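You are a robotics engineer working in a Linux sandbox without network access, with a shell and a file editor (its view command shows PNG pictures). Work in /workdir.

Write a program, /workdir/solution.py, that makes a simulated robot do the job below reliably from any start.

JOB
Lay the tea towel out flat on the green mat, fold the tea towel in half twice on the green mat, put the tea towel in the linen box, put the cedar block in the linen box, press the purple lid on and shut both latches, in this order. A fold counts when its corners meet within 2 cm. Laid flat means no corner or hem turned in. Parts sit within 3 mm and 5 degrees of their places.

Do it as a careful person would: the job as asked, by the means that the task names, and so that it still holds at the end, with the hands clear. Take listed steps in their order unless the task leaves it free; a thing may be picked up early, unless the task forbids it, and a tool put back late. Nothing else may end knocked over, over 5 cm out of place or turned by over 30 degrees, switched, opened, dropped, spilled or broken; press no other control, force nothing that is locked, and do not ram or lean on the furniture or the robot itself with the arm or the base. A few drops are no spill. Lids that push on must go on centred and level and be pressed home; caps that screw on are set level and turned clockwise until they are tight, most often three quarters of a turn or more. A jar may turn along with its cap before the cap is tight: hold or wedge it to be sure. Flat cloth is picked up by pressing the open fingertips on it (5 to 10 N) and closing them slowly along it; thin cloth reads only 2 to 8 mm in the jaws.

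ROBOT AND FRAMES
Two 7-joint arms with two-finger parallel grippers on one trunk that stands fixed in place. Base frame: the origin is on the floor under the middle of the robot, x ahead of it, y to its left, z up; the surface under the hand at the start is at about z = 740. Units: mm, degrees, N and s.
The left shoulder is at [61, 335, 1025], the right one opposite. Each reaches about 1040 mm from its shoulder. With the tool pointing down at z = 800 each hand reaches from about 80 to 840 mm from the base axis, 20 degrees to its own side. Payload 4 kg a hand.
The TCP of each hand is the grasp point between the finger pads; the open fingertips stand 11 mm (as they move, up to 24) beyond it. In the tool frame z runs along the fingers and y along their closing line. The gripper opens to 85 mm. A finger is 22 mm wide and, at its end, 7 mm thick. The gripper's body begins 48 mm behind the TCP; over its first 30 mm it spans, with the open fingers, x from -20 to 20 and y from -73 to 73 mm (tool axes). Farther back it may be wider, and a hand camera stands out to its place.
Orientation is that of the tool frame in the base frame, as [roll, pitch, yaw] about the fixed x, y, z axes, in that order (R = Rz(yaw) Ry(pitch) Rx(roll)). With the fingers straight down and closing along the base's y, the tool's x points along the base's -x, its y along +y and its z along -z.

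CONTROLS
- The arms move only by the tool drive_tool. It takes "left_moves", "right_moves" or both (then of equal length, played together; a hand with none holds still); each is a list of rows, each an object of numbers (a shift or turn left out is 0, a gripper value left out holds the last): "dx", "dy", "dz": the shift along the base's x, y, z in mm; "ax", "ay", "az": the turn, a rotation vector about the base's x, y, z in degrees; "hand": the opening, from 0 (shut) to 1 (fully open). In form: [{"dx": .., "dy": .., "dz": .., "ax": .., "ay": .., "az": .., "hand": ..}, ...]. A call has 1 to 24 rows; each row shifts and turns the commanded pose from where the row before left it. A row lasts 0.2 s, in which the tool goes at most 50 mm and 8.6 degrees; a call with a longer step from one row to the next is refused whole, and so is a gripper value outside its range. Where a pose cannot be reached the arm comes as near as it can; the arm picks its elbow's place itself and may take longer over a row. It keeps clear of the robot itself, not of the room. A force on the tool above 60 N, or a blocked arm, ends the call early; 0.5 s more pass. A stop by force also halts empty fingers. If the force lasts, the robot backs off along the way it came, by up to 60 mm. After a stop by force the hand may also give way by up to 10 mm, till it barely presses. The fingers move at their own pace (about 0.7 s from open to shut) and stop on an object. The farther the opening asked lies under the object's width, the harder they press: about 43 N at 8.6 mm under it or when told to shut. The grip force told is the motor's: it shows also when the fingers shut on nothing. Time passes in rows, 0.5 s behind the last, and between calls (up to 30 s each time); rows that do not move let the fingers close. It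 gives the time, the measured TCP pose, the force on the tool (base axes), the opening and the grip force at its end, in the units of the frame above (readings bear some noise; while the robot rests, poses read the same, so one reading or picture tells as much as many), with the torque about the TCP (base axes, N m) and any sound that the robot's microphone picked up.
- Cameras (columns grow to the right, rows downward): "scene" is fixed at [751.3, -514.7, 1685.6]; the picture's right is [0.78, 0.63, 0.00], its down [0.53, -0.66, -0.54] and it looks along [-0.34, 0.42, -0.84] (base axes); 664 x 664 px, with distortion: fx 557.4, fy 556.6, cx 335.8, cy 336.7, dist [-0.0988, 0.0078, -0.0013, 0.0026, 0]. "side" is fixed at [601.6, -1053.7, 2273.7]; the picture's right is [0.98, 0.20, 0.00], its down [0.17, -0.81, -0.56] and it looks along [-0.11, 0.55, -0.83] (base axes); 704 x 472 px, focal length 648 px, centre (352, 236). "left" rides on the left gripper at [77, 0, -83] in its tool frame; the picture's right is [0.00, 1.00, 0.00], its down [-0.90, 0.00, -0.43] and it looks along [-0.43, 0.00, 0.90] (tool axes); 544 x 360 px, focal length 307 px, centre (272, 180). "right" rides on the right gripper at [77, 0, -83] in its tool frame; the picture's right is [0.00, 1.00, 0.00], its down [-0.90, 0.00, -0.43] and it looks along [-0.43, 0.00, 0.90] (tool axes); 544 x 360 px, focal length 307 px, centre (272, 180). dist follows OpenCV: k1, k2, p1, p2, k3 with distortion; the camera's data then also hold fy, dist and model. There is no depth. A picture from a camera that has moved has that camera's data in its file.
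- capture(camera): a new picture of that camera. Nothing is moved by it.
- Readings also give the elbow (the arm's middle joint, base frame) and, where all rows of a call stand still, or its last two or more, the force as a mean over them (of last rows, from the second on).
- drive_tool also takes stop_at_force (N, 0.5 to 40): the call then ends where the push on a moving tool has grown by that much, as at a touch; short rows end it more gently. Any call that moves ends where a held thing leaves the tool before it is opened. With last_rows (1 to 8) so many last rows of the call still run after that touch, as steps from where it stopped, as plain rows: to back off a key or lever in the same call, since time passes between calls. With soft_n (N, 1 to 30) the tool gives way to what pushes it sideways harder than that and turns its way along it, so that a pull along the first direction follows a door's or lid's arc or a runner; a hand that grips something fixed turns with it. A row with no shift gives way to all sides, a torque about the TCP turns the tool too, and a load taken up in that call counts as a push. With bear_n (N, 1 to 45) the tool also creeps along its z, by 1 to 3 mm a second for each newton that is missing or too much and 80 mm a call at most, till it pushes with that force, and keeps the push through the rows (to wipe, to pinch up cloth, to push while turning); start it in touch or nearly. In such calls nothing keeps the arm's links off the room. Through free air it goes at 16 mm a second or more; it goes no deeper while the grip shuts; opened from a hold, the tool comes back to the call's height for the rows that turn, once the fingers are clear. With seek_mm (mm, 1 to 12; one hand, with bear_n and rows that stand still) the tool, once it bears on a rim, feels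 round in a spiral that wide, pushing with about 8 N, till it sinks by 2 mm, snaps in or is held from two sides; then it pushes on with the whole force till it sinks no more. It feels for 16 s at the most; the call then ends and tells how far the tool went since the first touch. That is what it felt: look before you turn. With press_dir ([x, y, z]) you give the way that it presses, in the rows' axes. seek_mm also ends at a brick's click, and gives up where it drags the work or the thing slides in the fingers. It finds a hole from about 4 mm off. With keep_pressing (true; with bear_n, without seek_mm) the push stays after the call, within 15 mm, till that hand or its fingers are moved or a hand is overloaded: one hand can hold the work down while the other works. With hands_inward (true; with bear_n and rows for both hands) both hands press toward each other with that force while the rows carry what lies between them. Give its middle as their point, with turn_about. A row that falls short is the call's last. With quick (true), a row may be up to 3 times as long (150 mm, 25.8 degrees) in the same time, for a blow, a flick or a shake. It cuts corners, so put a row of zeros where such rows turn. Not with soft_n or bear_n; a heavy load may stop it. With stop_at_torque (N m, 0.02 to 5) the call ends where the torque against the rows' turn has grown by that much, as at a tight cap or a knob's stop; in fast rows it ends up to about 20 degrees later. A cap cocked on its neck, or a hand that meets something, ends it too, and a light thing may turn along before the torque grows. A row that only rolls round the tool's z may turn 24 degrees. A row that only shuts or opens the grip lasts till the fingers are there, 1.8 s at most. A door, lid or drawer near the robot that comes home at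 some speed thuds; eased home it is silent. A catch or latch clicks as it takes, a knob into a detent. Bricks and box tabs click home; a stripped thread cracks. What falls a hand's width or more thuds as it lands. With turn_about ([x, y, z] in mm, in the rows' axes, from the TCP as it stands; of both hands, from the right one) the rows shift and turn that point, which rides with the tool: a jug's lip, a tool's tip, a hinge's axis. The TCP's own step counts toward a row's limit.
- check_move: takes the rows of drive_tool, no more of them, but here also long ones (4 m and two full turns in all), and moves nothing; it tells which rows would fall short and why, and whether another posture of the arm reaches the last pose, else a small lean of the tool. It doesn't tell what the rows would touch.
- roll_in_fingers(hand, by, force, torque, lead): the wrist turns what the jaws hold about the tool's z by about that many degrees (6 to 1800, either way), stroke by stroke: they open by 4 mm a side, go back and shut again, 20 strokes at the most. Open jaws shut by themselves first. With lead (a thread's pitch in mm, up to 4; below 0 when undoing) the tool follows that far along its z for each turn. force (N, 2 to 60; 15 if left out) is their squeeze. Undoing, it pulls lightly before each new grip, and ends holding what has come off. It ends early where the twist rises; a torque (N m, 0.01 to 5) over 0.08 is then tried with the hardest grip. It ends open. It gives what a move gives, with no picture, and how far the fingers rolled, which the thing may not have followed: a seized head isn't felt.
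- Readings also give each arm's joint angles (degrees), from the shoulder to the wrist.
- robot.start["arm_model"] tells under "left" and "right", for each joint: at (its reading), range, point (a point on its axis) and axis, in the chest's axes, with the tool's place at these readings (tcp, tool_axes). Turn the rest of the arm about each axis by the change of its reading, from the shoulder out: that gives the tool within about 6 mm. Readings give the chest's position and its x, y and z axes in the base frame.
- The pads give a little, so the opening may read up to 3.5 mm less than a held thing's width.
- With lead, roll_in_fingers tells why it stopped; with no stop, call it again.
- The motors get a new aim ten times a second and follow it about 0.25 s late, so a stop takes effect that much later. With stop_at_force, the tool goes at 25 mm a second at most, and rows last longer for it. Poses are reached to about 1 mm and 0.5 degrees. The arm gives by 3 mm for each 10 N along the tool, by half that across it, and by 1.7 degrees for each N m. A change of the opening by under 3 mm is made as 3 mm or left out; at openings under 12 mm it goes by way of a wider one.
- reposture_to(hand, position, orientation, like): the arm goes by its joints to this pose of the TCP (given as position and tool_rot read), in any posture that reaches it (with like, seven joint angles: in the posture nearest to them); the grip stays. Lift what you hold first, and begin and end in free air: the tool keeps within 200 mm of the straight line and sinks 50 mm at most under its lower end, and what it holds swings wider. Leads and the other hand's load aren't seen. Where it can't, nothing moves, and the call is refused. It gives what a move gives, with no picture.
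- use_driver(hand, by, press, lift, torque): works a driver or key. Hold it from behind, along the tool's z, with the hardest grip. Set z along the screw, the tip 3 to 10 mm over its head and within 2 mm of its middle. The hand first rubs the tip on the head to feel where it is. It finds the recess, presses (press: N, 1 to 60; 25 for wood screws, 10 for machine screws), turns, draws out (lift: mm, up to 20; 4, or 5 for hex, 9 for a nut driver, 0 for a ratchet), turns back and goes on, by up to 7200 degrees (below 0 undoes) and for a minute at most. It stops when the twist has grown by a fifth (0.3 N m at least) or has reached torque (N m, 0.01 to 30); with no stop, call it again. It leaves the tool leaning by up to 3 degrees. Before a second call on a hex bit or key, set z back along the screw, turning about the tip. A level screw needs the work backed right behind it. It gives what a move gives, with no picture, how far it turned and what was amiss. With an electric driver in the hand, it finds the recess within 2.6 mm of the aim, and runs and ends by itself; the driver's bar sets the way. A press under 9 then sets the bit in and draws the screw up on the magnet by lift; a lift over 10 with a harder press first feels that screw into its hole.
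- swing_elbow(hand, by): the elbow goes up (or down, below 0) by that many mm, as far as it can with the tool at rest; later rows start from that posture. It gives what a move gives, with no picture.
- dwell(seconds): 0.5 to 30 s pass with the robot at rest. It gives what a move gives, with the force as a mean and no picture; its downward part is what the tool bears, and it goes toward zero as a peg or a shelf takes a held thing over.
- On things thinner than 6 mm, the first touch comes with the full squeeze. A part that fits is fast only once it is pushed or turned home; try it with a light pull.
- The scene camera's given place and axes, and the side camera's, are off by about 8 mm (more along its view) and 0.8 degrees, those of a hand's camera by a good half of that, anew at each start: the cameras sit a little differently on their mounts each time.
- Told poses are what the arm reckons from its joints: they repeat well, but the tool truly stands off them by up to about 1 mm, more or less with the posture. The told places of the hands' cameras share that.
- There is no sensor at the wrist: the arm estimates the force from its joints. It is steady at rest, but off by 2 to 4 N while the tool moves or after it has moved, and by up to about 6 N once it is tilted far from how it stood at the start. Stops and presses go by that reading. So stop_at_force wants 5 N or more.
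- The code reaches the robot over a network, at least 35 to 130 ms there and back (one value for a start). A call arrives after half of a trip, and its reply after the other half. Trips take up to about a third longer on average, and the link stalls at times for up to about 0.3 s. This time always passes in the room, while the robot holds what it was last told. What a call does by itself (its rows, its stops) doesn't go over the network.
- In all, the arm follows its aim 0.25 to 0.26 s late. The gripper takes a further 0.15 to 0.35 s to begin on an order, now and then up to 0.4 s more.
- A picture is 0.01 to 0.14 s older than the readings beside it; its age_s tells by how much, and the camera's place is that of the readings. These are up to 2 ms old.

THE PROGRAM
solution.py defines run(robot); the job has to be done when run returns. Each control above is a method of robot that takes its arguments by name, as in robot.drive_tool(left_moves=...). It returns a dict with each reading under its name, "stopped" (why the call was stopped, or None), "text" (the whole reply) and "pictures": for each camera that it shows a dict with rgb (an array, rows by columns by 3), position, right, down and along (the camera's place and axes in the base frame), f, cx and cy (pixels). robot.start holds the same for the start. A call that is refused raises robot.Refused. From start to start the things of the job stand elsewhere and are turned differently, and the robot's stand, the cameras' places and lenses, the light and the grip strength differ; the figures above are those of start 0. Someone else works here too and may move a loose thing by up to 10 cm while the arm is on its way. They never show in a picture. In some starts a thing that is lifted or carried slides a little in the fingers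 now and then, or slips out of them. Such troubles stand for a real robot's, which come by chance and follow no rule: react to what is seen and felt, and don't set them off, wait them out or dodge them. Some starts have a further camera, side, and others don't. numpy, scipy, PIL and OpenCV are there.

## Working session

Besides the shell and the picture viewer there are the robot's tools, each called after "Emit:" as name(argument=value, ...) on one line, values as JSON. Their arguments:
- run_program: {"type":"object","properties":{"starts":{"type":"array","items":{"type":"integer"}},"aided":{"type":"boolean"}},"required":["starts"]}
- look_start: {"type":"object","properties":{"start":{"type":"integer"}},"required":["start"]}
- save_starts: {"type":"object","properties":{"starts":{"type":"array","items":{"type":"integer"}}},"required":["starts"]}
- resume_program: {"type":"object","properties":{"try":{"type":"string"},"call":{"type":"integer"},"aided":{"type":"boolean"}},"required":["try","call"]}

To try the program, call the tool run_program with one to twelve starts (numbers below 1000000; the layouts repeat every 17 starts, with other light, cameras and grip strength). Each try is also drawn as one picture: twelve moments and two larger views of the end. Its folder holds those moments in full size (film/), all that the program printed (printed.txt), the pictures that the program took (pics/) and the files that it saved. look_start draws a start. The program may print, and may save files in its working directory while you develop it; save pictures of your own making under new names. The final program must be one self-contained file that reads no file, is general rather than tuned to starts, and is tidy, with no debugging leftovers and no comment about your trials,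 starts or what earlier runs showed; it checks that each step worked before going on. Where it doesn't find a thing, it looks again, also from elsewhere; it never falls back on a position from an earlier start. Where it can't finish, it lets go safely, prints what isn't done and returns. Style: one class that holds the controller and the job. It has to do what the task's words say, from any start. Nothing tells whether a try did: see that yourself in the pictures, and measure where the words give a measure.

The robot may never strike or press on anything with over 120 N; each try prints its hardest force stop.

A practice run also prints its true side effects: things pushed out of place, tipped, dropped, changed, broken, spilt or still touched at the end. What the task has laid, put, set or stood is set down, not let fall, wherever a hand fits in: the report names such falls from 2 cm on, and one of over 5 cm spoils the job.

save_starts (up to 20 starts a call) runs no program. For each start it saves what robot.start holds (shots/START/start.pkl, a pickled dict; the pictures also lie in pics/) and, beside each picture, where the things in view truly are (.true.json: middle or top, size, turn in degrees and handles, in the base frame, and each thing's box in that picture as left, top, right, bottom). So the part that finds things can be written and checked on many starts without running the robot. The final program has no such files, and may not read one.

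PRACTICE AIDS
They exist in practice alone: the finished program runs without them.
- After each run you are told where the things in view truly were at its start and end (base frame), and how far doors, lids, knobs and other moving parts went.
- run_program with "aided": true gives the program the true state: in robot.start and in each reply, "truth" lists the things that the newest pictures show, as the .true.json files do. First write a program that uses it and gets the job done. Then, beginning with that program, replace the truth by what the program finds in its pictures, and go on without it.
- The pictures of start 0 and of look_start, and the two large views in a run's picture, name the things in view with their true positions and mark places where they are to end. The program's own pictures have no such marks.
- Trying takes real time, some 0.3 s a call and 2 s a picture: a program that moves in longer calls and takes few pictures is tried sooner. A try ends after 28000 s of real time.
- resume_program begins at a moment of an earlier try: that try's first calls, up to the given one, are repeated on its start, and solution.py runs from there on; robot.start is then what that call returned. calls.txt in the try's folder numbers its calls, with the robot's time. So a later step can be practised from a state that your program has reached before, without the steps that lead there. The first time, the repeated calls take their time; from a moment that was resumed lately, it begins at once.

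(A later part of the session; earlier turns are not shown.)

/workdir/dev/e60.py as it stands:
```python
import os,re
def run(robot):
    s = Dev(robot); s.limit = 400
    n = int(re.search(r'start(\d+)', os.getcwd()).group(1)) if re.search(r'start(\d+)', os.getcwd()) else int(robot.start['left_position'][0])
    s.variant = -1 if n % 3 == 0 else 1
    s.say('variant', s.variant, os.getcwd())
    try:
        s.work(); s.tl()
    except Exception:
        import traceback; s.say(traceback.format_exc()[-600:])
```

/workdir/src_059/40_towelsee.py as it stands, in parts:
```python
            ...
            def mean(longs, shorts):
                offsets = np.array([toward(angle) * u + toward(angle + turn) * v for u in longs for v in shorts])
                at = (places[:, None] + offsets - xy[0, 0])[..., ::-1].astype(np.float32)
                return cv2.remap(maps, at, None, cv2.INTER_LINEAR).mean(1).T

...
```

View /workdir/v/a.png

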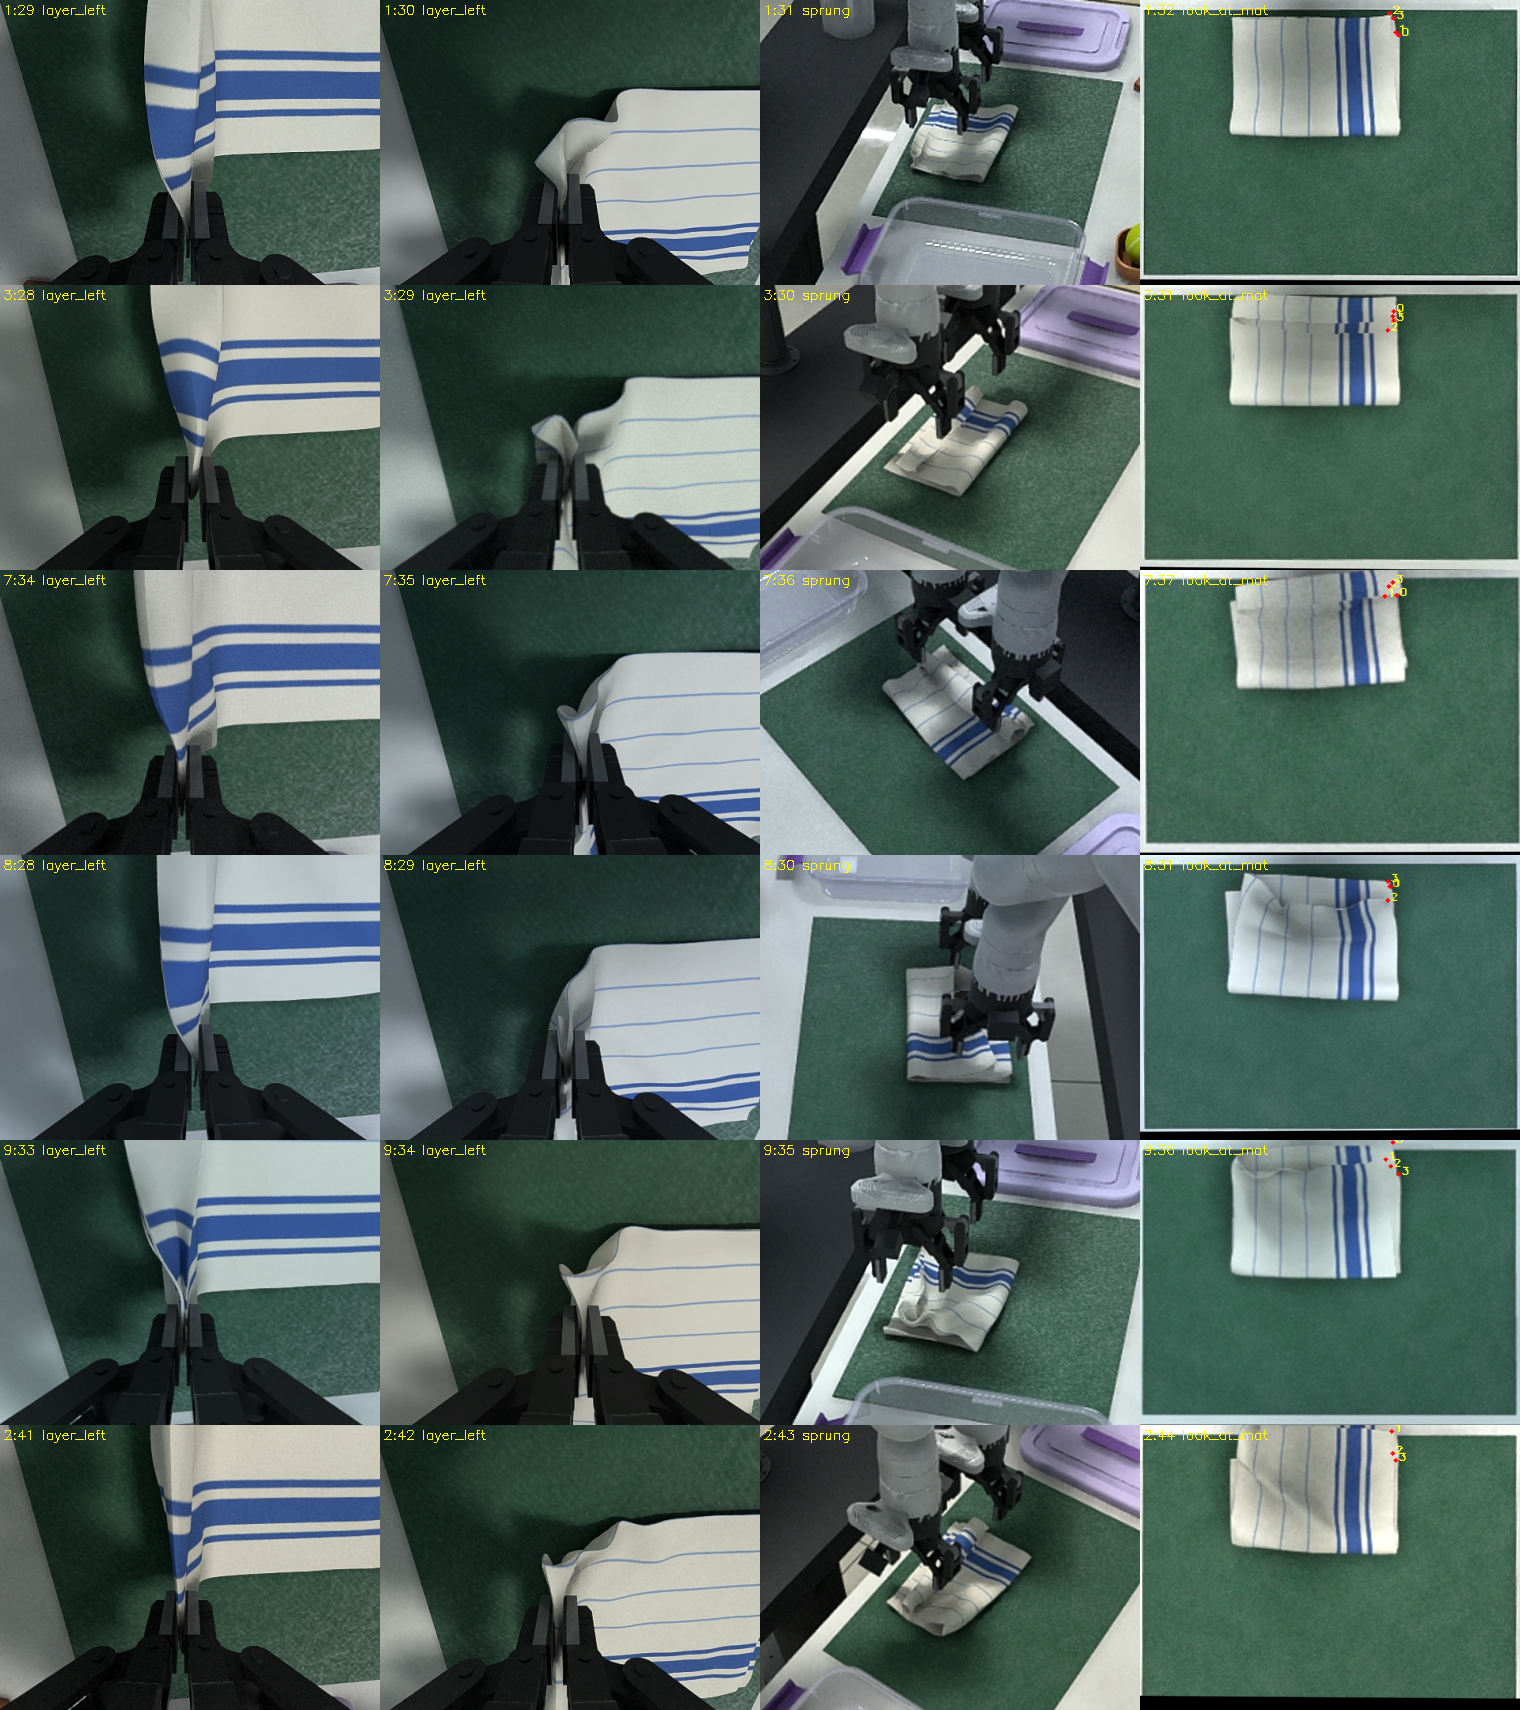

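```bash
cd /workdir && cat > dev/t_f1.py <<'E'
import re,glob,sys,json,numpy as np
# fold 1: right-hand corners (far, near) and left-hand corners at FLAT, and the result
for run in sys.argv[1:]:
  for r in sorted(glob.glob(f'runs/{run}_*')):
    txt=open(r+'/log.txt').read(); parts=txt.split('STEP FLAT')
    for a,b in zip(parts,parts[1:]):
        res=re.search(r'RES1 (\[.*?\])',b)
        if not res: continue
        i,c=re.findall(r'cap (\d+) \w+ look_at_mat (\[\[\S+) ',a)[-1]; c=np.array(json.loads(c)); m=c.mean(0)
        k=[int(np.argmax((c-m)[:,:2]@v)) for v in ([1,-1],[-1,-1],[1,1],[-1,1])]
        e=np.array(json.loads(re.findall(r'look_at_mat (\[\[\S+) ',b[:res.start()])[-1]))
        acts=''.join(x[0] for x in re.findall(r'\] (TURN|IRON|PULL)',a[-6000:]))
        g=re.findall(r'gaps (\[.*?\])',a)
        print(r[5:],i,acts[-5:],'FR',k[0],c[k[0],2]-744,'NR',k[1],c[k[1],2]-744,'FL',c[k[2],2]-744,'NL',c[k[3],2]-744,g and g[-1],'| far b-t',(e[k[0]]-e[k[2]]).tolist(),'near',(e[k[1]]-e[k[3]]).tolist())
E
python3 dev/t_f1.py 056 059 060
```

```text
056_start1 20 T FR 2 3 NR 1 1 FL 0 NL 0 [] | far b-t [1, -5, -1] near [2, -4, 0]
056_start10 24 TT FR 1 0 NR 2 4 FL 6 NL 1 [] | far b-t [-3, -5, -3] near [-5, -4, -5]
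056_start16 20 T FR 2 10 NR 1 2 FL 0 NL 0 [] | far b-t [1, -4, -1] near [4, -1, -1]
056_start3 24 TT FR 1 15 NR 2 11 FL 8 NL 10 [] | far b-t [-1, -3, -9] near [-6, 2, -14]
056_start56 33 TTTTP FR 1 0 NR 2 0 FL 6 NL 10 [] | far b-t [-2, -5, -6] near [-10, 6, -10]
056_start6 21 TP FR 2 13 NR 1 0 FL 0 NL 0 [] | far b-t [5, -1, -2] near [3, 1, -1]
056_start68 30 TPTTP FR 2 9 NR 1 0 FL 14 NL 3 [] | far b-t [20, 3, -17] near [3, -2, -2]
059_start1 21 T FR 2 4 NR 1 0 FL 0 NL 0 [1.6, 3.5, 1.5, 1.6] | far b-t [2, -19, 3] near [5, -3, -1]
059_start11 21 TI FR 2 11 NR 1 20 FL 0 NL 1 [0.1, 2.2, 1.0, 1.0] | far b-t [15, -1, -2] near [17, 15, -1]
059_start12 22 TP FR 2 6 NR 1 0 FL 12 NL 4 [0.5, 0.0, 2.0, 2.5] | far b-t [7, -1, -16] near [2, -3, -6]
059_start14 27 TITI FR 1 2 NR 2 8 FL 8 NL 8 [1.8, 0.0, 0.7, 0.5] | far b-t [-5, -1, -7] near [-7, -1, -12]
059_start2 20 T FR 2 4 NR 1 0 FL 7 NL 5 [0.5, 1.0, 0.7, 0.5] | far b-t [6, -2, -2] near [2, -2, -4]
059_start22 30 TTIT FR 2 11 NR 1 0 FL 0 NL 1 [0.0, 4.5, 1.0, 2.8] | far b-t [4, 0, -2] near [3, -5, -2]
059_start3 21 T FR 2 9 NR 1 1 FL 0 NL 0 [0.0, 3.5, 1.0, 2.0] | far b-t [3, 1, -2] near [5, -2, -2]
059_start33 22 TP FR 2 5 NR 1 0 FL 0 NL 0 [1.0, 1.0, 0.7, 0.5] | far b-t [4, -2, -1] near [4, -1, -1]
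059_start5 26 TIT FR 1 4 NR 2 0 FL 0 NL 10 [3.6, 2.0, 0.5, 1.1] | far b-t [-5, -3, -1] near [15, -2, -10]
059_start7 21 T FR 2 7 NR 1 5 FL 1 NL 2 [0.5, 0.5, 1.0, 1.0] | far b-t [6, -4, -1] near [2, -2, -3]
059_start8 21 T FR 2 11 NR 1 2 FL 0 NL 0 [1.9, 2.9, 1.0, 1.0] | far b-t [4, -2, -1] near [3, 2, 0]
060_start1 22 TI FR 2 7 NR 1 0 FL 11 NL 0 [1.0, 0.0, 2.0, 1.1] | far b-t [10, -3, -18] near [6, -1, -2]
060_start11 38 ITITI FR 1 16 NR 2 6 FL 14 NL 8 [2.0, 1.4, 3.6, 3.4] | far b-t [-16, -17, -14] near [-3, -2, -12]
060_start12 22 TI FR 2 0 NR 1 0 FL 0 NL 0 [0.0, 4.1, 1.4, 0.7] | far b-t [5, 0, -2] near [3, -1, -2]
060_start14 26 TTP FR 1 14 NR 2 8 FL 1 NL 12 [3.2, 1.6, 3.6, 2.1] | far b-t [-22, -18, -8] near [-11, -4, -14]
060_start16 27 TI FR 3 15 NR 0 0 FL 13 NL 0 [0.0, 0.5, 1.5, 2.8] | far b-t [-15, -19, -17] near [2, -6, -1]
060_start2 34 TTTPT FR 1 2 NR 2 2 FL 5 NL 0 [0.5, 2.1, 1.1, 1.1] | far b-t [-2, -6, -6] near [-2, -3, 0]
060_start3 21 T FR 2 16 NR 1 2 FL 0 NL 1 [0.5, 1.0, 2.1, 0.5] | far b-t [4, -1, -2] near [3, -2, -3]
060_start5 27 TITI FR 1 16 NR 2 0 FL 0 NL 8 [1.4, 2.2, 1.5, 1.6] | far b-t [-22, -19, -1] near [-8, -3, -8]
060_start6 26 TTP FR 1 16 NR 2 5 FL 0 NL 0 [1.1, 3.2, 1.6, 0.5] | far b-t [-17, -19, -6] near [-3, 2, -2]
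060_start7 27 TIPT FR 1 13 NR 2 7 FL 10 NL 0 [3.4, 2.1, 1.5, 0.7] | far b-t [-4, -4, -4] near [-6, -1, -1]
060_start8 21 T FR 2 10 NR 1 2 FL 0 NL 0 [1.6, 3.5, 2.0, 0.5] | far b-t [6, 0, -6] near [6, -1, -2]
060_start9 26 TITI FR 1 0 NR 2 0 FL 14 NL 9 [2.2, 3.5, 3.6, 1.0] | far b-t [0, -5, -5] near [-5, -4, -12]
```

```bash
cd /workdir && wc -l src/*.py dev/devjob.py dev/e60.py
```

```text
   95 src/00_head.py
  166 src/10_arms.py
  133 src/20_eyes.py
   79 src/30_mat.py
  116 src/40_towelsee.py
  216 src/50_cloth.py
  244 src/52_spread.py
  173 src/54_fold.py
  136 src/60_things.py
   71 src/70_pack.py
  196 src/75_lid.py
   35 src/80_job.py
   58 dev/devjob.py
   10 dev/e60.py
 1728 total
```

```bash
cd /workdir && cat src/00_head.py src/10_arms.py src/20_eyes.py src/30_mat.py
```

```text
"""Spreads and folds a tea towel, packs it into the linen box with a cedar block and latches the lid.

A pose is an array [x, y, z, yaw, lean_x, lean_y]. With yaw 0 the fingers close along the base's y
and the hand camera looks ahead; the lean (degrees) tips the fingers from straight down toward x and y.
Pictures are judged by their tone: warmth (log R/B), greenness and log brightness, all against the table.
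"""
import itertools
import math

import cv2
import numpy as np
from scipy import ndimage
from scipy.optimize import least_squares
from scipy.spatial.transform import Rotation

SIDE = {'left': 1, 'right': -1}
TABLE_Z = 740.0
MAT_Z = TABLE_Z + 3
MAT_SIZE = (320.0, 450.0)
CAMERA_AT = np.array([77.0, 0.0, -83.0])
CAMERA_DIP = 25.5
UPPER_ARM, FOREARM, WRIST_TO_TCP = 420.8, 314.4, 309.5
TOWEL_SIZE, PINCH_WIDTH, SWEEP_WIDTH = np.array([392.0, 275.0]), 44.0, 48.0
BLOCK_SIZE, BOX_SIZE = (50.0, 30.0, 18.0), (282.0, 212.0)
LID_SIZE, LID_ROUNDING, HANDLE_SIZE, HANDLE_HEIGHT = (290.0, 220.0), 42.0, (124.0, 26.0), 13.5
RIM_Z, LID_HOME_Z, LATCH_Z = TABLE_Z + 70, TABLE_Z + 71, TABLE_Z + 45
LATCH_REACH, LATCH_SHUT = 181.0, 156.0


class Unfinished(Exception):
    """A step of the job could not be done."""


def unit(v):
    v = np.asarray(v, float)
    return v / (np.linalg.norm(v) + 1e-12)


def norm(v):
    return float(np.linalg.norm(v))


def heading(v):
    return math.degrees(math.atan2(v[1], v[0]))


def toward(degrees):
    return np.array([math.cos(math.radians(degrees)), math.sin(math.radians(degrees))])


def wrap(degrees, period=360.0):
    return (degrees + period / 2) % period - period / 2


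def turn2(degrees):
    return np.column_stack([toward(degrees), toward(degrees + 90)])


def tool_axes(yaw, lean):
    tip = Rotation.from_rotvec([lean[1], -lean[0], 0], degrees=True)
    return (tip * Rotation.from_euler('z', yaw, degrees=True)).as_matrix() @ np.diag([-1.0, 1.0, -1.0])


def other(hand):
    return 'right' if hand == 'left' else 'left'


def finger_length(width):
    """How far the fingertips stand beyond the TCP at an opening."""
    return float(np.interp(width, (0, 20, 36, 44, 60, 85), (24.1, 23.9, 22.8, 21.8, 19, 11)))


def shifted(pose, dx=0.0, dy=0.0, dz=0.0):
    return pose + [dx, dy, dz, 0, 0, 0]


class Job:
    """The controller of both arms, the eyes, and the steps of the job."""

    def __init__(self, robot):
        self.robot = robot
        self.now = robot.start
        self.shoulder = {hand: np.add(robot.start['arm_model'][hand]['point'][1], robot.start['chest position'])
                         for hand in SIDE}
        self.white = {}
        self.mount_error = {}
        self.mat = None
        self.mat_size = np.array(MAT_SIZE)
        self.places = {}
        self.first_pictures = []
        self.last_picture = None

    def say(self, *words):
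        print(*words)

    # ---------------------------------------------------------------- arms

    def pose(self, hand):
        """The measured pose, with the yaw counted as the wrist is wound."""
        place = np.array(self.now[hand + '_position'], float)
        axes = Rotation.from_euler('xyz', self.now[hand + '_tool_rot'], degrees=True).as_matrix()
        lean = unit(axes[:2, 2]) * math.degrees(math.acos(min(1.0, -axes[2, 2])))
        yaw = -heading(tool_axes(0, lean).T @ axes[:, 0])
        wound = self.bearing(hand, place) + SIDE[hand] * (180 - self.now[hand + '_joint angles'][6])
        return np.r_[place, wound + wrap(yaw - wound), lean]

    def opening(self, hand):
        return self.now[hand + '_gripper_width']

    def force(self, hand):
        return np.array(self.now[hand + '_ft_force'], float)

    def bearing(self, hand, place):
        return heading(np.asarray(place)[:2] - self.shoulder[hand][:2])

    def winding(self, hand, place, yaw):
        """How far the wrist stands from the middle of its range at this yaw."""
        return wrap(yaw - self.bearing(hand, place) - SIDE[hand] * 175)

    def reaches(self, hand, place, lean):
        fingers = tool_axes(0, lean)[:, 2]
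        span = np.asarray(place) - WRIST_TO_TCP * fingers - self.shoulder[hand]
        length = norm(span)
        if not 258 < length < 718:
            return False
        rise = math.atan2(span[2], norm(span[:2])) - math.acos(
            (length ** 2 + FOREARM ** 2 - UPPER_ARM ** 2) / (2 * length * FOREARM))
        forearm = np.r_[unit(span[:2]) * math.cos(rise), math.sin(rise)]
        return forearm @ fingers > math.cos(math.radians(110))

    def least_lean(self, hand, place, way=None, most=60, base=0.0):
        """The lean nearest to `base`, along `way` from it, with which the hand reaches the place, or None."""
        way = toward(self.bearing(hand, place)) if way is None else way
        for degrees in sorted(range(-most, most + 1, 2), key=abs):
            if self.reaches(hand, place, base + way * degrees):
                return base + way * degrees
        return None

    def aim(self, hand, place, yaw, lean=None):
        """A pose at the place; without a lean it leans as little as the arm's reach allows."""
        if lean is None:
            lean = self.least_lean(hand, place)
        if lean is None:
            raise Unfinished('a place is out of reach')
        return np.r_[place, self.bearing(hand, place) + SIDE[hand] * 175 + self.winding(hand, place, yaw), lean]

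    def drive(self, rows, **options):
        """Plays rows, given by hand; tells whether nothing stopped them."""
        self.now = self.robot.drive_tool(**{hand + '_moves': part for hand, part in rows.items()}, **options)
        return not self.now['stopped']

    def move(self, ways, opening=None, step=45.0, settle=0, **options):
        """Moves hands together through their poses; tells whether they all arrived."""
        ways = {hand: np.atleast_2d(np.array(way, float)) for hand, way in ways.items()}
        paths = {hand: [self.pose(hand)] for hand in ways}
        for leg in range(max(map(len, ways.values()))):
            change = {hand: way[min(leg, len(way) - 1)] - paths[hand][-1] for hand, way in ways.items()}
            count = max(math.ceil(max(norm(c[:3]) / step, norm(c[3:]) / 8, 0.01)) for c in change.values())
            for hand, path in paths.items():
                path += [path[-1] + change[hand] * (k + 1) / count for k in range(count)]
        for path in paths.values():
            path += [path[-1]] * settle
        for first in range(0, len(path) - 1, 24):
            parts = {hand: path[first:first + 25] for hand, path in paths.items()}
            rows = {hand: [self.row(a, b) for a, b in zip(part, part[1:])] for hand, part in parts.items()}
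            for hand in rows:
                width = opening.get(hand) if isinstance(opening, dict) else opening
                if width is not None:
                    rows[hand][0]['hand'] = min(1.0, width / 85)
            if not (self.drive(rows, **options) and all(self.is_at(hand, part[-1]) for hand, part in parts.items())):
                return False
        return True

    def is_at(self, hand, pose):
        error = self.pose(hand) - pose
        return norm(error[:3]) < 10 and norm(error[3:]) < 5

    @staticmethod
    def row(a, b):
        turn = Rotation.from_matrix(tool_axes(b[3], b[4:]) @ tool_axes(a[3], a[4:]).T).as_rotvec(degrees=True)
        return dict(zip(('dx', 'dy', 'dz', 'ax', 'ay', 'az'), map(float, (*(b - a)[:3], *turn))))

    def travel(self, ways, **options):
        """Moves through free air; a hand that falls short is sent on once more."""
        if self.move(ways, **options):
            return True
        ends = {hand: np.atleast_2d(way)[-1] for hand, way in ways.items()}
        return all([self.move({hand: end}) for hand, end in ends.items()])

    def lift(self, hands, height, **options):
        return self.move({hand: shifted(self.pose(hand), dz=height) for hand in hands}, **options)

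    def grip(self, hands, width):
        self.drive({hand: [{'hand': min(1.0, width / 85)}] for hand in hands})

    def rest_pose(self, hand):
        """A pose out at the side that leaves room for the other arm."""
        return self.aim(hand, [430, SIDE[hand] * 600, TABLE_Z + 250], SIDE[hand] * 200)

    def above(self, hand, pose, height):
        """A pose over the given one, drawn toward the middle of the arm's reach as far as that asks."""
        over = shifted(pose, dz=height)
        way = toward(self.bearing(hand, pose)) * (-10 if norm(pose[:2] - self.shoulder[hand][:2]) > 400 else 10)
        for _ in range(15):
            if not self.reaches(hand, over[:3], over[4:]):
                over[:2] += way
        return over

    def level(self, hand):
        """The pose that the hand has, lifted to a height at which it clears all that is on the table."""
        pose = self.pose(hand)
        return self.above(hand, pose, max(0.0, TABLE_Z + 150 - pose[2]))

    def send(self, poses, loaded=False, **options):
        """Takes hands to poses over all that is on the table."""
        self.raise_elbows(poses)
        for _ in range(2):
            for hand, pose in poses.items():
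                if self.leans_back(hand) and not loaded:
                    self.unwind(hand, self.aim(hand, [450, SIDE[hand] * 335, TABLE_Z + 230], pose[3]))
            arrived = self.travel({hand: [self.level(hand), pose] for hand, pose in poses.items()}, **options)
            poses = {hand: pose for hand, pose in poses.items() if self.leans_back(hand) and (not arrived or pose[2] < TABLE_Z + 180)}
            if loaded or not poses:
                break
        return arrived

    def raise_elbows(self, hands):
        """Brings up elbows that have swung inward, where they are in the other arm's way."""
        for hand in hands:
            if self.now[hand + '_joint angles'][2] > 45:
                before = self.now[hand + '_joint angles'], self.now[hand + '_elbow']
                self.now = self.robot.swing_elbow(hand=hand, by=200)
                self.say('ELBOW', hand, *before, self.now[hand + '_joint angles'], self.now[hand + '_elbow'], self.now['stopped'])

    def leans_back(self, hand):
        """Whether the upper arm has swung behind the shoulder, from where the hand cannot get down to the table."""
        return self.now[hand + '_joint angles'][1] < -25

    def go(self, poses, **options):
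        """Sends hands to poses; a hand without a pose makes room."""
        return self.send({hand: poses.get(hand, self.rest_pose(hand)) for hand in SIDE}, **options)

    def at_tip(self, hand, tip, yaw, lean, width):
        """The pose that puts the point between the fingertips at `tip`."""
        return self.aim(hand, np.asarray(tip, float) - finger_length(width) * tool_axes(yaw, lean)[:, 2], yaw, lean)

    def nearer_hand(self, place):
        return 'left' if place[1] > -60 else 'right'

    def unwind(self, hand, pose):
        """Takes the arm to a pose in its working posture: elbow up and ahead, the wrist wound as the yaw says."""
        self.travel({hand: self.above(hand, self.pose(hand), max(0.0, pose[2] - self.pose(hand)[2]))})
        turn = Rotation.from_matrix(tool_axes(pose[3], pose[4:])).as_euler('xyz', degrees=True)
        like = [-SIDE[hand] * self.bearing(hand, pose), 25, 0, 100, 0, 70, 5 - SIDE[hand] * self.winding(hand, pose, pose[3])]
        self.say('unwind', hand, self.now[hand + '_joint angles'], like)
        try:
            self.now = self.robot.reposture_to(hand=hand, position=pose[:3].tolist(), orientation=turn.tolist(), like=like)
        except self.robot.Refused:
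            self.say('refused')
            self.travel({hand: pose})
        self.say('unwound', self.now[hand + '_joint angles'])
    # ---------------------------------------------------------------- eyes

    def view_pose(self, hand, point, height, yaw, tilt=0.0):
        """The pose from which the hand's camera, `height` above the point, sees it clear of the fingers."""
        lean = toward(yaw) * (tilt - CAMERA_DIP)
        back = toward(yaw) * height * math.tan(math.radians(10 - tilt))
        camera = np.asarray(point, float) + np.r_[back, height]
        return self.aim(hand, camera - tool_axes(yaw, lean) @ CAMERA_AT, yaw, lean)

    def shoot(self, camera):
        self.last_picture = self.develop(camera, self.robot.capture(camera=camera)['pictures'][camera])
        return self.last_picture

    def develop(self, camera, picture):
        """Adds the tone to a picture, and the mask of the pixels that the fingers leave free."""
        log = np.log(cv2.GaussianBlur(picture['rgb'].astype(np.float32), (0, 0), 0.7) + 4)
        tone = np.dstack([log[..., 0] - log[..., 2], log[..., 1] - (log[..., 0] + log[..., 2]) / 2, log.mean(2)])
        picture = dict(picture, camera=camera, tone=tone, free=np.ones(tone.shape[:2], np.uint8))
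        if camera in SIDE:
            pose, half = self.pose(camera), self.opening(camera) / 2
            axes = tool_axes(pose[3], pose[4:])
            for side in (-1, 1):
                for block in ([(14, -4, 13, finger_length(2 * half) + 2), (15, -4, 16, -20)], [(22, -2, 24, -12), (22, -half, 72 - half, -50)]):
                    corners = [[x, side * (half + y), z] for reach, *ys, z in block for x in (-reach, reach) for y in ys]
                    outline = self.project(picture, pose[:3] + np.array(corners) @ axes.T)
                    cv2.fillConvexPoly(picture['free'], cv2.convexHull(outline.astype(np.int32)), 0)
        if camera not in self.white:
            pale = tone[(np.abs(tone[..., 0]) < 0.25) & (np.abs(tone[..., 1]) < 0.1) & (tone[..., 2] > 4)]
            self.white[camera] = np.median(pale, 0) if len(pale) > 500 else np.array([0, 0, 4.7])
        return picture

    def camera_frame(self, picture):
        """The camera's place and axes, set right by the measured error of its mount."""
        axes = np.column_stack([picture['right'], picture['down'], picture['along']])
        error = self.mount_error.get(picture['camera'], np.zeros(6))
        return picture['position'] + axes @ error[:3], axes @ Rotation.from_rotvec(error[3:], degrees=True).as_matrix()

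    @staticmethod
    def lens(picture):
        matrix = np.array([[picture['f'], 0, picture['cx'] - 0.5],
                           [0, picture.get('fy', picture['f']), picture['cy'] - 0.5], [0, 0, 1]])
        return matrix, np.array(picture.get('dist', np.zeros(5)), float)

    def project(self, picture, points):
        place, axes = self.camera_frame(picture)
        seen = (np.reshape(points, (-1, 3)) - place) @ axes
        x, y = np.clip(seen[:, :2] / np.maximum(seen[:, 2:], 1e-3), -1.5, 1.5).T
        matrix, (k1, k2, p1, p2, k3) = self.lens(picture)
        r2 = x * x + y * y
        gain = 1 + r2 * (k1 + r2 * (k2 + r2 * k3))
        bent = np.column_stack([x * gain + 2 * p1 * x * y + p2 * (r2 + 2 * x * x),
                                y * gain + p1 * (r2 + 2 * y * y) + 2 * p2 * x * y])
        return bent * np.diag(matrix)[:2] + matrix[:2, 2]

    def rays(self, picture, pixels):
        flat = cv2.undistortPoints(np.reshape(pixels, (-1, 1, 2)).astype(float), *self.lens(picture))[:, 0]
        return np.column_stack([flat, np.ones(len(flat))]) @ self.camera_frame(picture)[1].T

    def on_plane(self, picture, pixels, z):
        """Where the rays of the pixels meet the level plane at z."""
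        place, rays = self.camera_frame(picture)[0], self.rays(picture, pixels)
        return (place + rays * ((z - place[2]) / rays[:, 2:]))[:, :2]

    def sample(self, picture, xy, z):
        """The tone at points (an array of rows by columns by 2) of a level plane, and which of them are in view."""
        pixels = self.project(picture, np.dstack([xy, np.full(xy.shape[:2], z)]))
        pixels = pixels.reshape(xy.shape).astype(np.float32)
        tone = cv2.remap(picture['tone'], pixels, None, cv2.INTER_LINEAR, borderMode=cv2.BORDER_REPLICATE)
        seen = cv2.remap(picture['free'], pixels, None, cv2.INTER_NEAREST) > 0
        return tone - self.white[picture['camera']], seen

    @staticmethod
    def grid(middle, half, pitch=1.0):
        """Points of the plane round the middle; the first index runs along x, the second along y."""
        xs, ys = (m + np.arange(-h, h + pitch / 2, pitch) for m, h in zip(middle, half))
        return np.dstack(np.meshgrid(xs, ys, indexing='ij'))

    @staticmethod
    def shows(kind, tone):
        """Which points have the colour of that kind of thing."""
        warm, green, bright = np.moveaxis(tone, -1, 0)
        if kind == 'mat':
            return (green > 0.14) & (warm < 0) & (warm > -0.45)
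        if kind == 'stripe':
            return (warm < -0.4) & (np.abs(green) < 0.15) & (bright > -1.9)
        if kind == 'linen':
            return (warm > 0.04) & (warm < 0.25) & (np.abs(green) < 0.08) & (bright > -1.2)
        if kind == 'lid':
            return (green < -0.085) & (warm < -0.05) & (bright > -1.9)
        if kind == 'purple':
            return (green < -0.3) & (warm < -0.1)
        if kind == 'cedar':
            return (warm > 0.4) & (green < 0.05) & (green > -0.2) & (bright > -1.9)
        return (warm > 0.5) & (green > 0.3)

    @staticmethod
    def blobs(mask, clean=3):
        """The connected parts of a mask, largest first."""
        mask = cv2.morphologyEx(mask.astype(np.uint8), cv2.MORPH_OPEN, np.ones((clean, clean), np.uint8))
        count, labels, stats, _ = cv2.connectedComponentsWithStats(mask)
        return [labels == k for k in sorted(range(1, count), key=lambda k: -stats[k, cv2.CC_STAT_AREA])[:12]]

    @staticmethod
    def rectangle(points):
        """Middle, heading of the long side, and (long, short) size of the tightest rectangle round the points."""
        middle, size, angle = cv2.minAreaRect(points.astype(np.float32))
        return np.array(middle), wrap(angle + 90 * (size[1] > size[0]), 180), np.sort(size)[::-1]

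    def edge_pixels(self, picture, points, normals, z, channel, levels, reach):
        """Pixels on an edge near the points: going along the normals, a channel of the tone passes from
        about levels[0] to about levels[1]. Returns them with the indices of their points."""
        steps = np.arange(-reach - 5, reach + 5.1, 0.5)
        tone, seen = self.sample(picture, points[:, None] + normals[:, None] * steps[:, None], z)
        share = (tone[..., channel] - levels[0]) / (levels[1] - levels[0])
        found, kept = [], []
        for k in np.flatnonzero(seen.all(1)):
            jump = np.convolve(share[k], np.r_[np.ones(8), 0, -np.ones(8)] / 8, 'same')
            at = 10 + int(np.argmax(jump[10:-10]))
            inner, outer = tone[k, at - 10:at - 5], tone[k, at + 6:at + 11]
            if abs(share[k, at - 10:at - 5].mean()) > 0.35 or abs(share[k, at + 6:at + 11].mean() - 1) > 0.35:
                continue
            low, high = self.linear(inner).mean(0), self.linear(outer).mean(0)
            mix = (self.linear(tone[k, at - 6:at + 7]) - low) @ (high - low) / norm(high - low) ** 2
            found.append(points[k] + normals[k] * (steps[at] + 0.5 * (6.5 - np.clip(mix, 0, 1).sum())))
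            kept.append(k)
        found = np.reshape(found, (-1, 2))
        return self.project(picture, np.column_stack([found, np.full(len(found), z)])), np.array(kept, int)

    @staticmethod
    def linear(tone):
        """Red, green and blue of a tone."""
        return np.exp(tone @ np.array([[0.5, 0, -0.5], [-1 / 3, 2 / 3, -1 / 3], [1, 1, 1]]))

    # ---------------------------------------------------------------- the mat, and the cameras' mounts

    def on_mat(self, x, y, z=0.0):
        """The place that lies at x, y from the mat's middle, along its sides, and z over it."""
        return np.r_[self.mat[:2] + turn2(self.mat[2]) @ [x, y], MAT_Z + z]

    def mat_coordinates(self, xy):
        return (np.asarray(xy)[..., :2] - self.mat[:2]) @ turn2(self.mat[2])

    def spot_mat(self, pictures):
        xy = self.grid((500, 0), (400, 600), 4)
        green = np.zeros(xy.shape[:2], bool)
        for picture in pictures:
            tone, seen = self.sample(picture, xy, MAT_Z)
            green |= self.shows('mat', tone) & seen
        for blob in self.blobs(green)[:1]:
            middle, angle, size = self.rectangle(xy[blob])
            if np.all(np.abs(size[::-1] - MAT_SIZE) < 60):
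                return np.r_[middle, wrap(angle - 90, 180)]
        return None

    def find_mat(self):
        pictures = [self.develop(camera, picture) for camera, picture in self.robot.start['pictures'].items()]
        self.mat = self.spot_mat(pictures)
        self.first_pictures = pictures
        for hand in SIDE:
            if self.now[hand + '_joint angles'][6] < 0:
                self.unwind(hand, self.aim(hand, [400, SIDE[hand] * 430, TABLE_Z + 270], SIDE[hand] * 180))
        for x in (420, 320, 540):
            if self.mat is None:
                self.travel({hand: self.view_pose(hand, [x, side * 220, MAT_Z], 440, 180) for hand, side in SIDE.items()})
                self.mat = self.spot_mat([self.shoot(hand) for hand in SIDE])
        if self.mat is None:
            raise Unfinished('the green mat was not found')

    def calibrate(self):
        """Looks at the mat's edges from several sides and fits its place and the errors of both camera mounts."""
        pictures = []
        for x, y, height, yaw, tilt in ((50, 210, 330, 30, 25), (0, 190, 300, 95, 0), (0, 240, 420, 180, 0),
                                        (0, 170, 260, 250, 25)):
            self.travel({hand: self.view_pose(hand, self.on_mat(x, side * y), height, side * yaw, tilt)
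                         for hand, side in SIDE.items()}, opening=0)
            pictures += [self.shoot(hand) for hand in SIDE]
        for reach in (30, 8, 4):
            self.fit_mat(pictures, reach)
        for hand in SIDE:
            ring = self.mat_edge(12)[0][None]
            samples = [self.sample(picture, ring, TABLE_Z) for picture in pictures if picture['camera'] == hand]
            self.white[hand] = self.white[hand] + np.median(np.vstack([tone[seen] for tone, seen in samples]), 0)

    def mat_edge(self, outside=0.0):
        """Points round the mat, their outward normals, and the same normals in the mat's axes."""
        points, normals = [], []
        for normal in np.array([[1, 0], [-1, 0], [0, 1], [0, -1]]):
            across = np.abs(normal[::-1])
            for place in np.arange(12 - across @ self.mat_size / 2, across @ self.mat_size / 2 - 12, 10):
                points.append(normal * (self.mat_size / 2 + outside) + across * place)
                normals.append(normal)
        turn = turn2(self.mat[2]).T
        return self.mat[:2] + np.array(points) @ turn, np.array(normals) @ turn, np.array(normals)

    def fit_mat(self, pictures, reach):
        points, normals, sides = self.mat_edge()
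        edges = [(picture, *self.edge_pixels(picture, points, normals, MAT_Z, 1, (0.27, 0), reach))
                 for picture in pictures]
        edges = [edge for edge in edges if len(edge[2])]
        if sum(len(kept) for _, _, kept in edges) < 100:
            raise Unfinished("the mat's edges do not show")

        def misses(guess):
            self.mat, self.mat_size = guess[:3], guess[3:5]
            self.mount_error = dict(zip(SIDE, guess[5:].reshape(2, 6)))
            off = [((self.mat_coordinates(self.on_plane(picture, pixels, MAT_Z)) - sides[kept] * self.mat_size / 2)
                    * sides[kept]).sum(1) for picture, pixels, kept in edges]
            return np.concatenate(off + [self.mat_size - MAT_SIZE, guess[5:] * np.tile(np.repeat([0.3, 3], 3), 2)])

        first = np.r_[self.mat, self.mat_size, *(self.mount_error.get(hand, np.zeros(6)) for hand in SIDE)]
        self.misfit = misses(least_squares(misses, first, loss='soft_l1', x_scale='jac').x)
```

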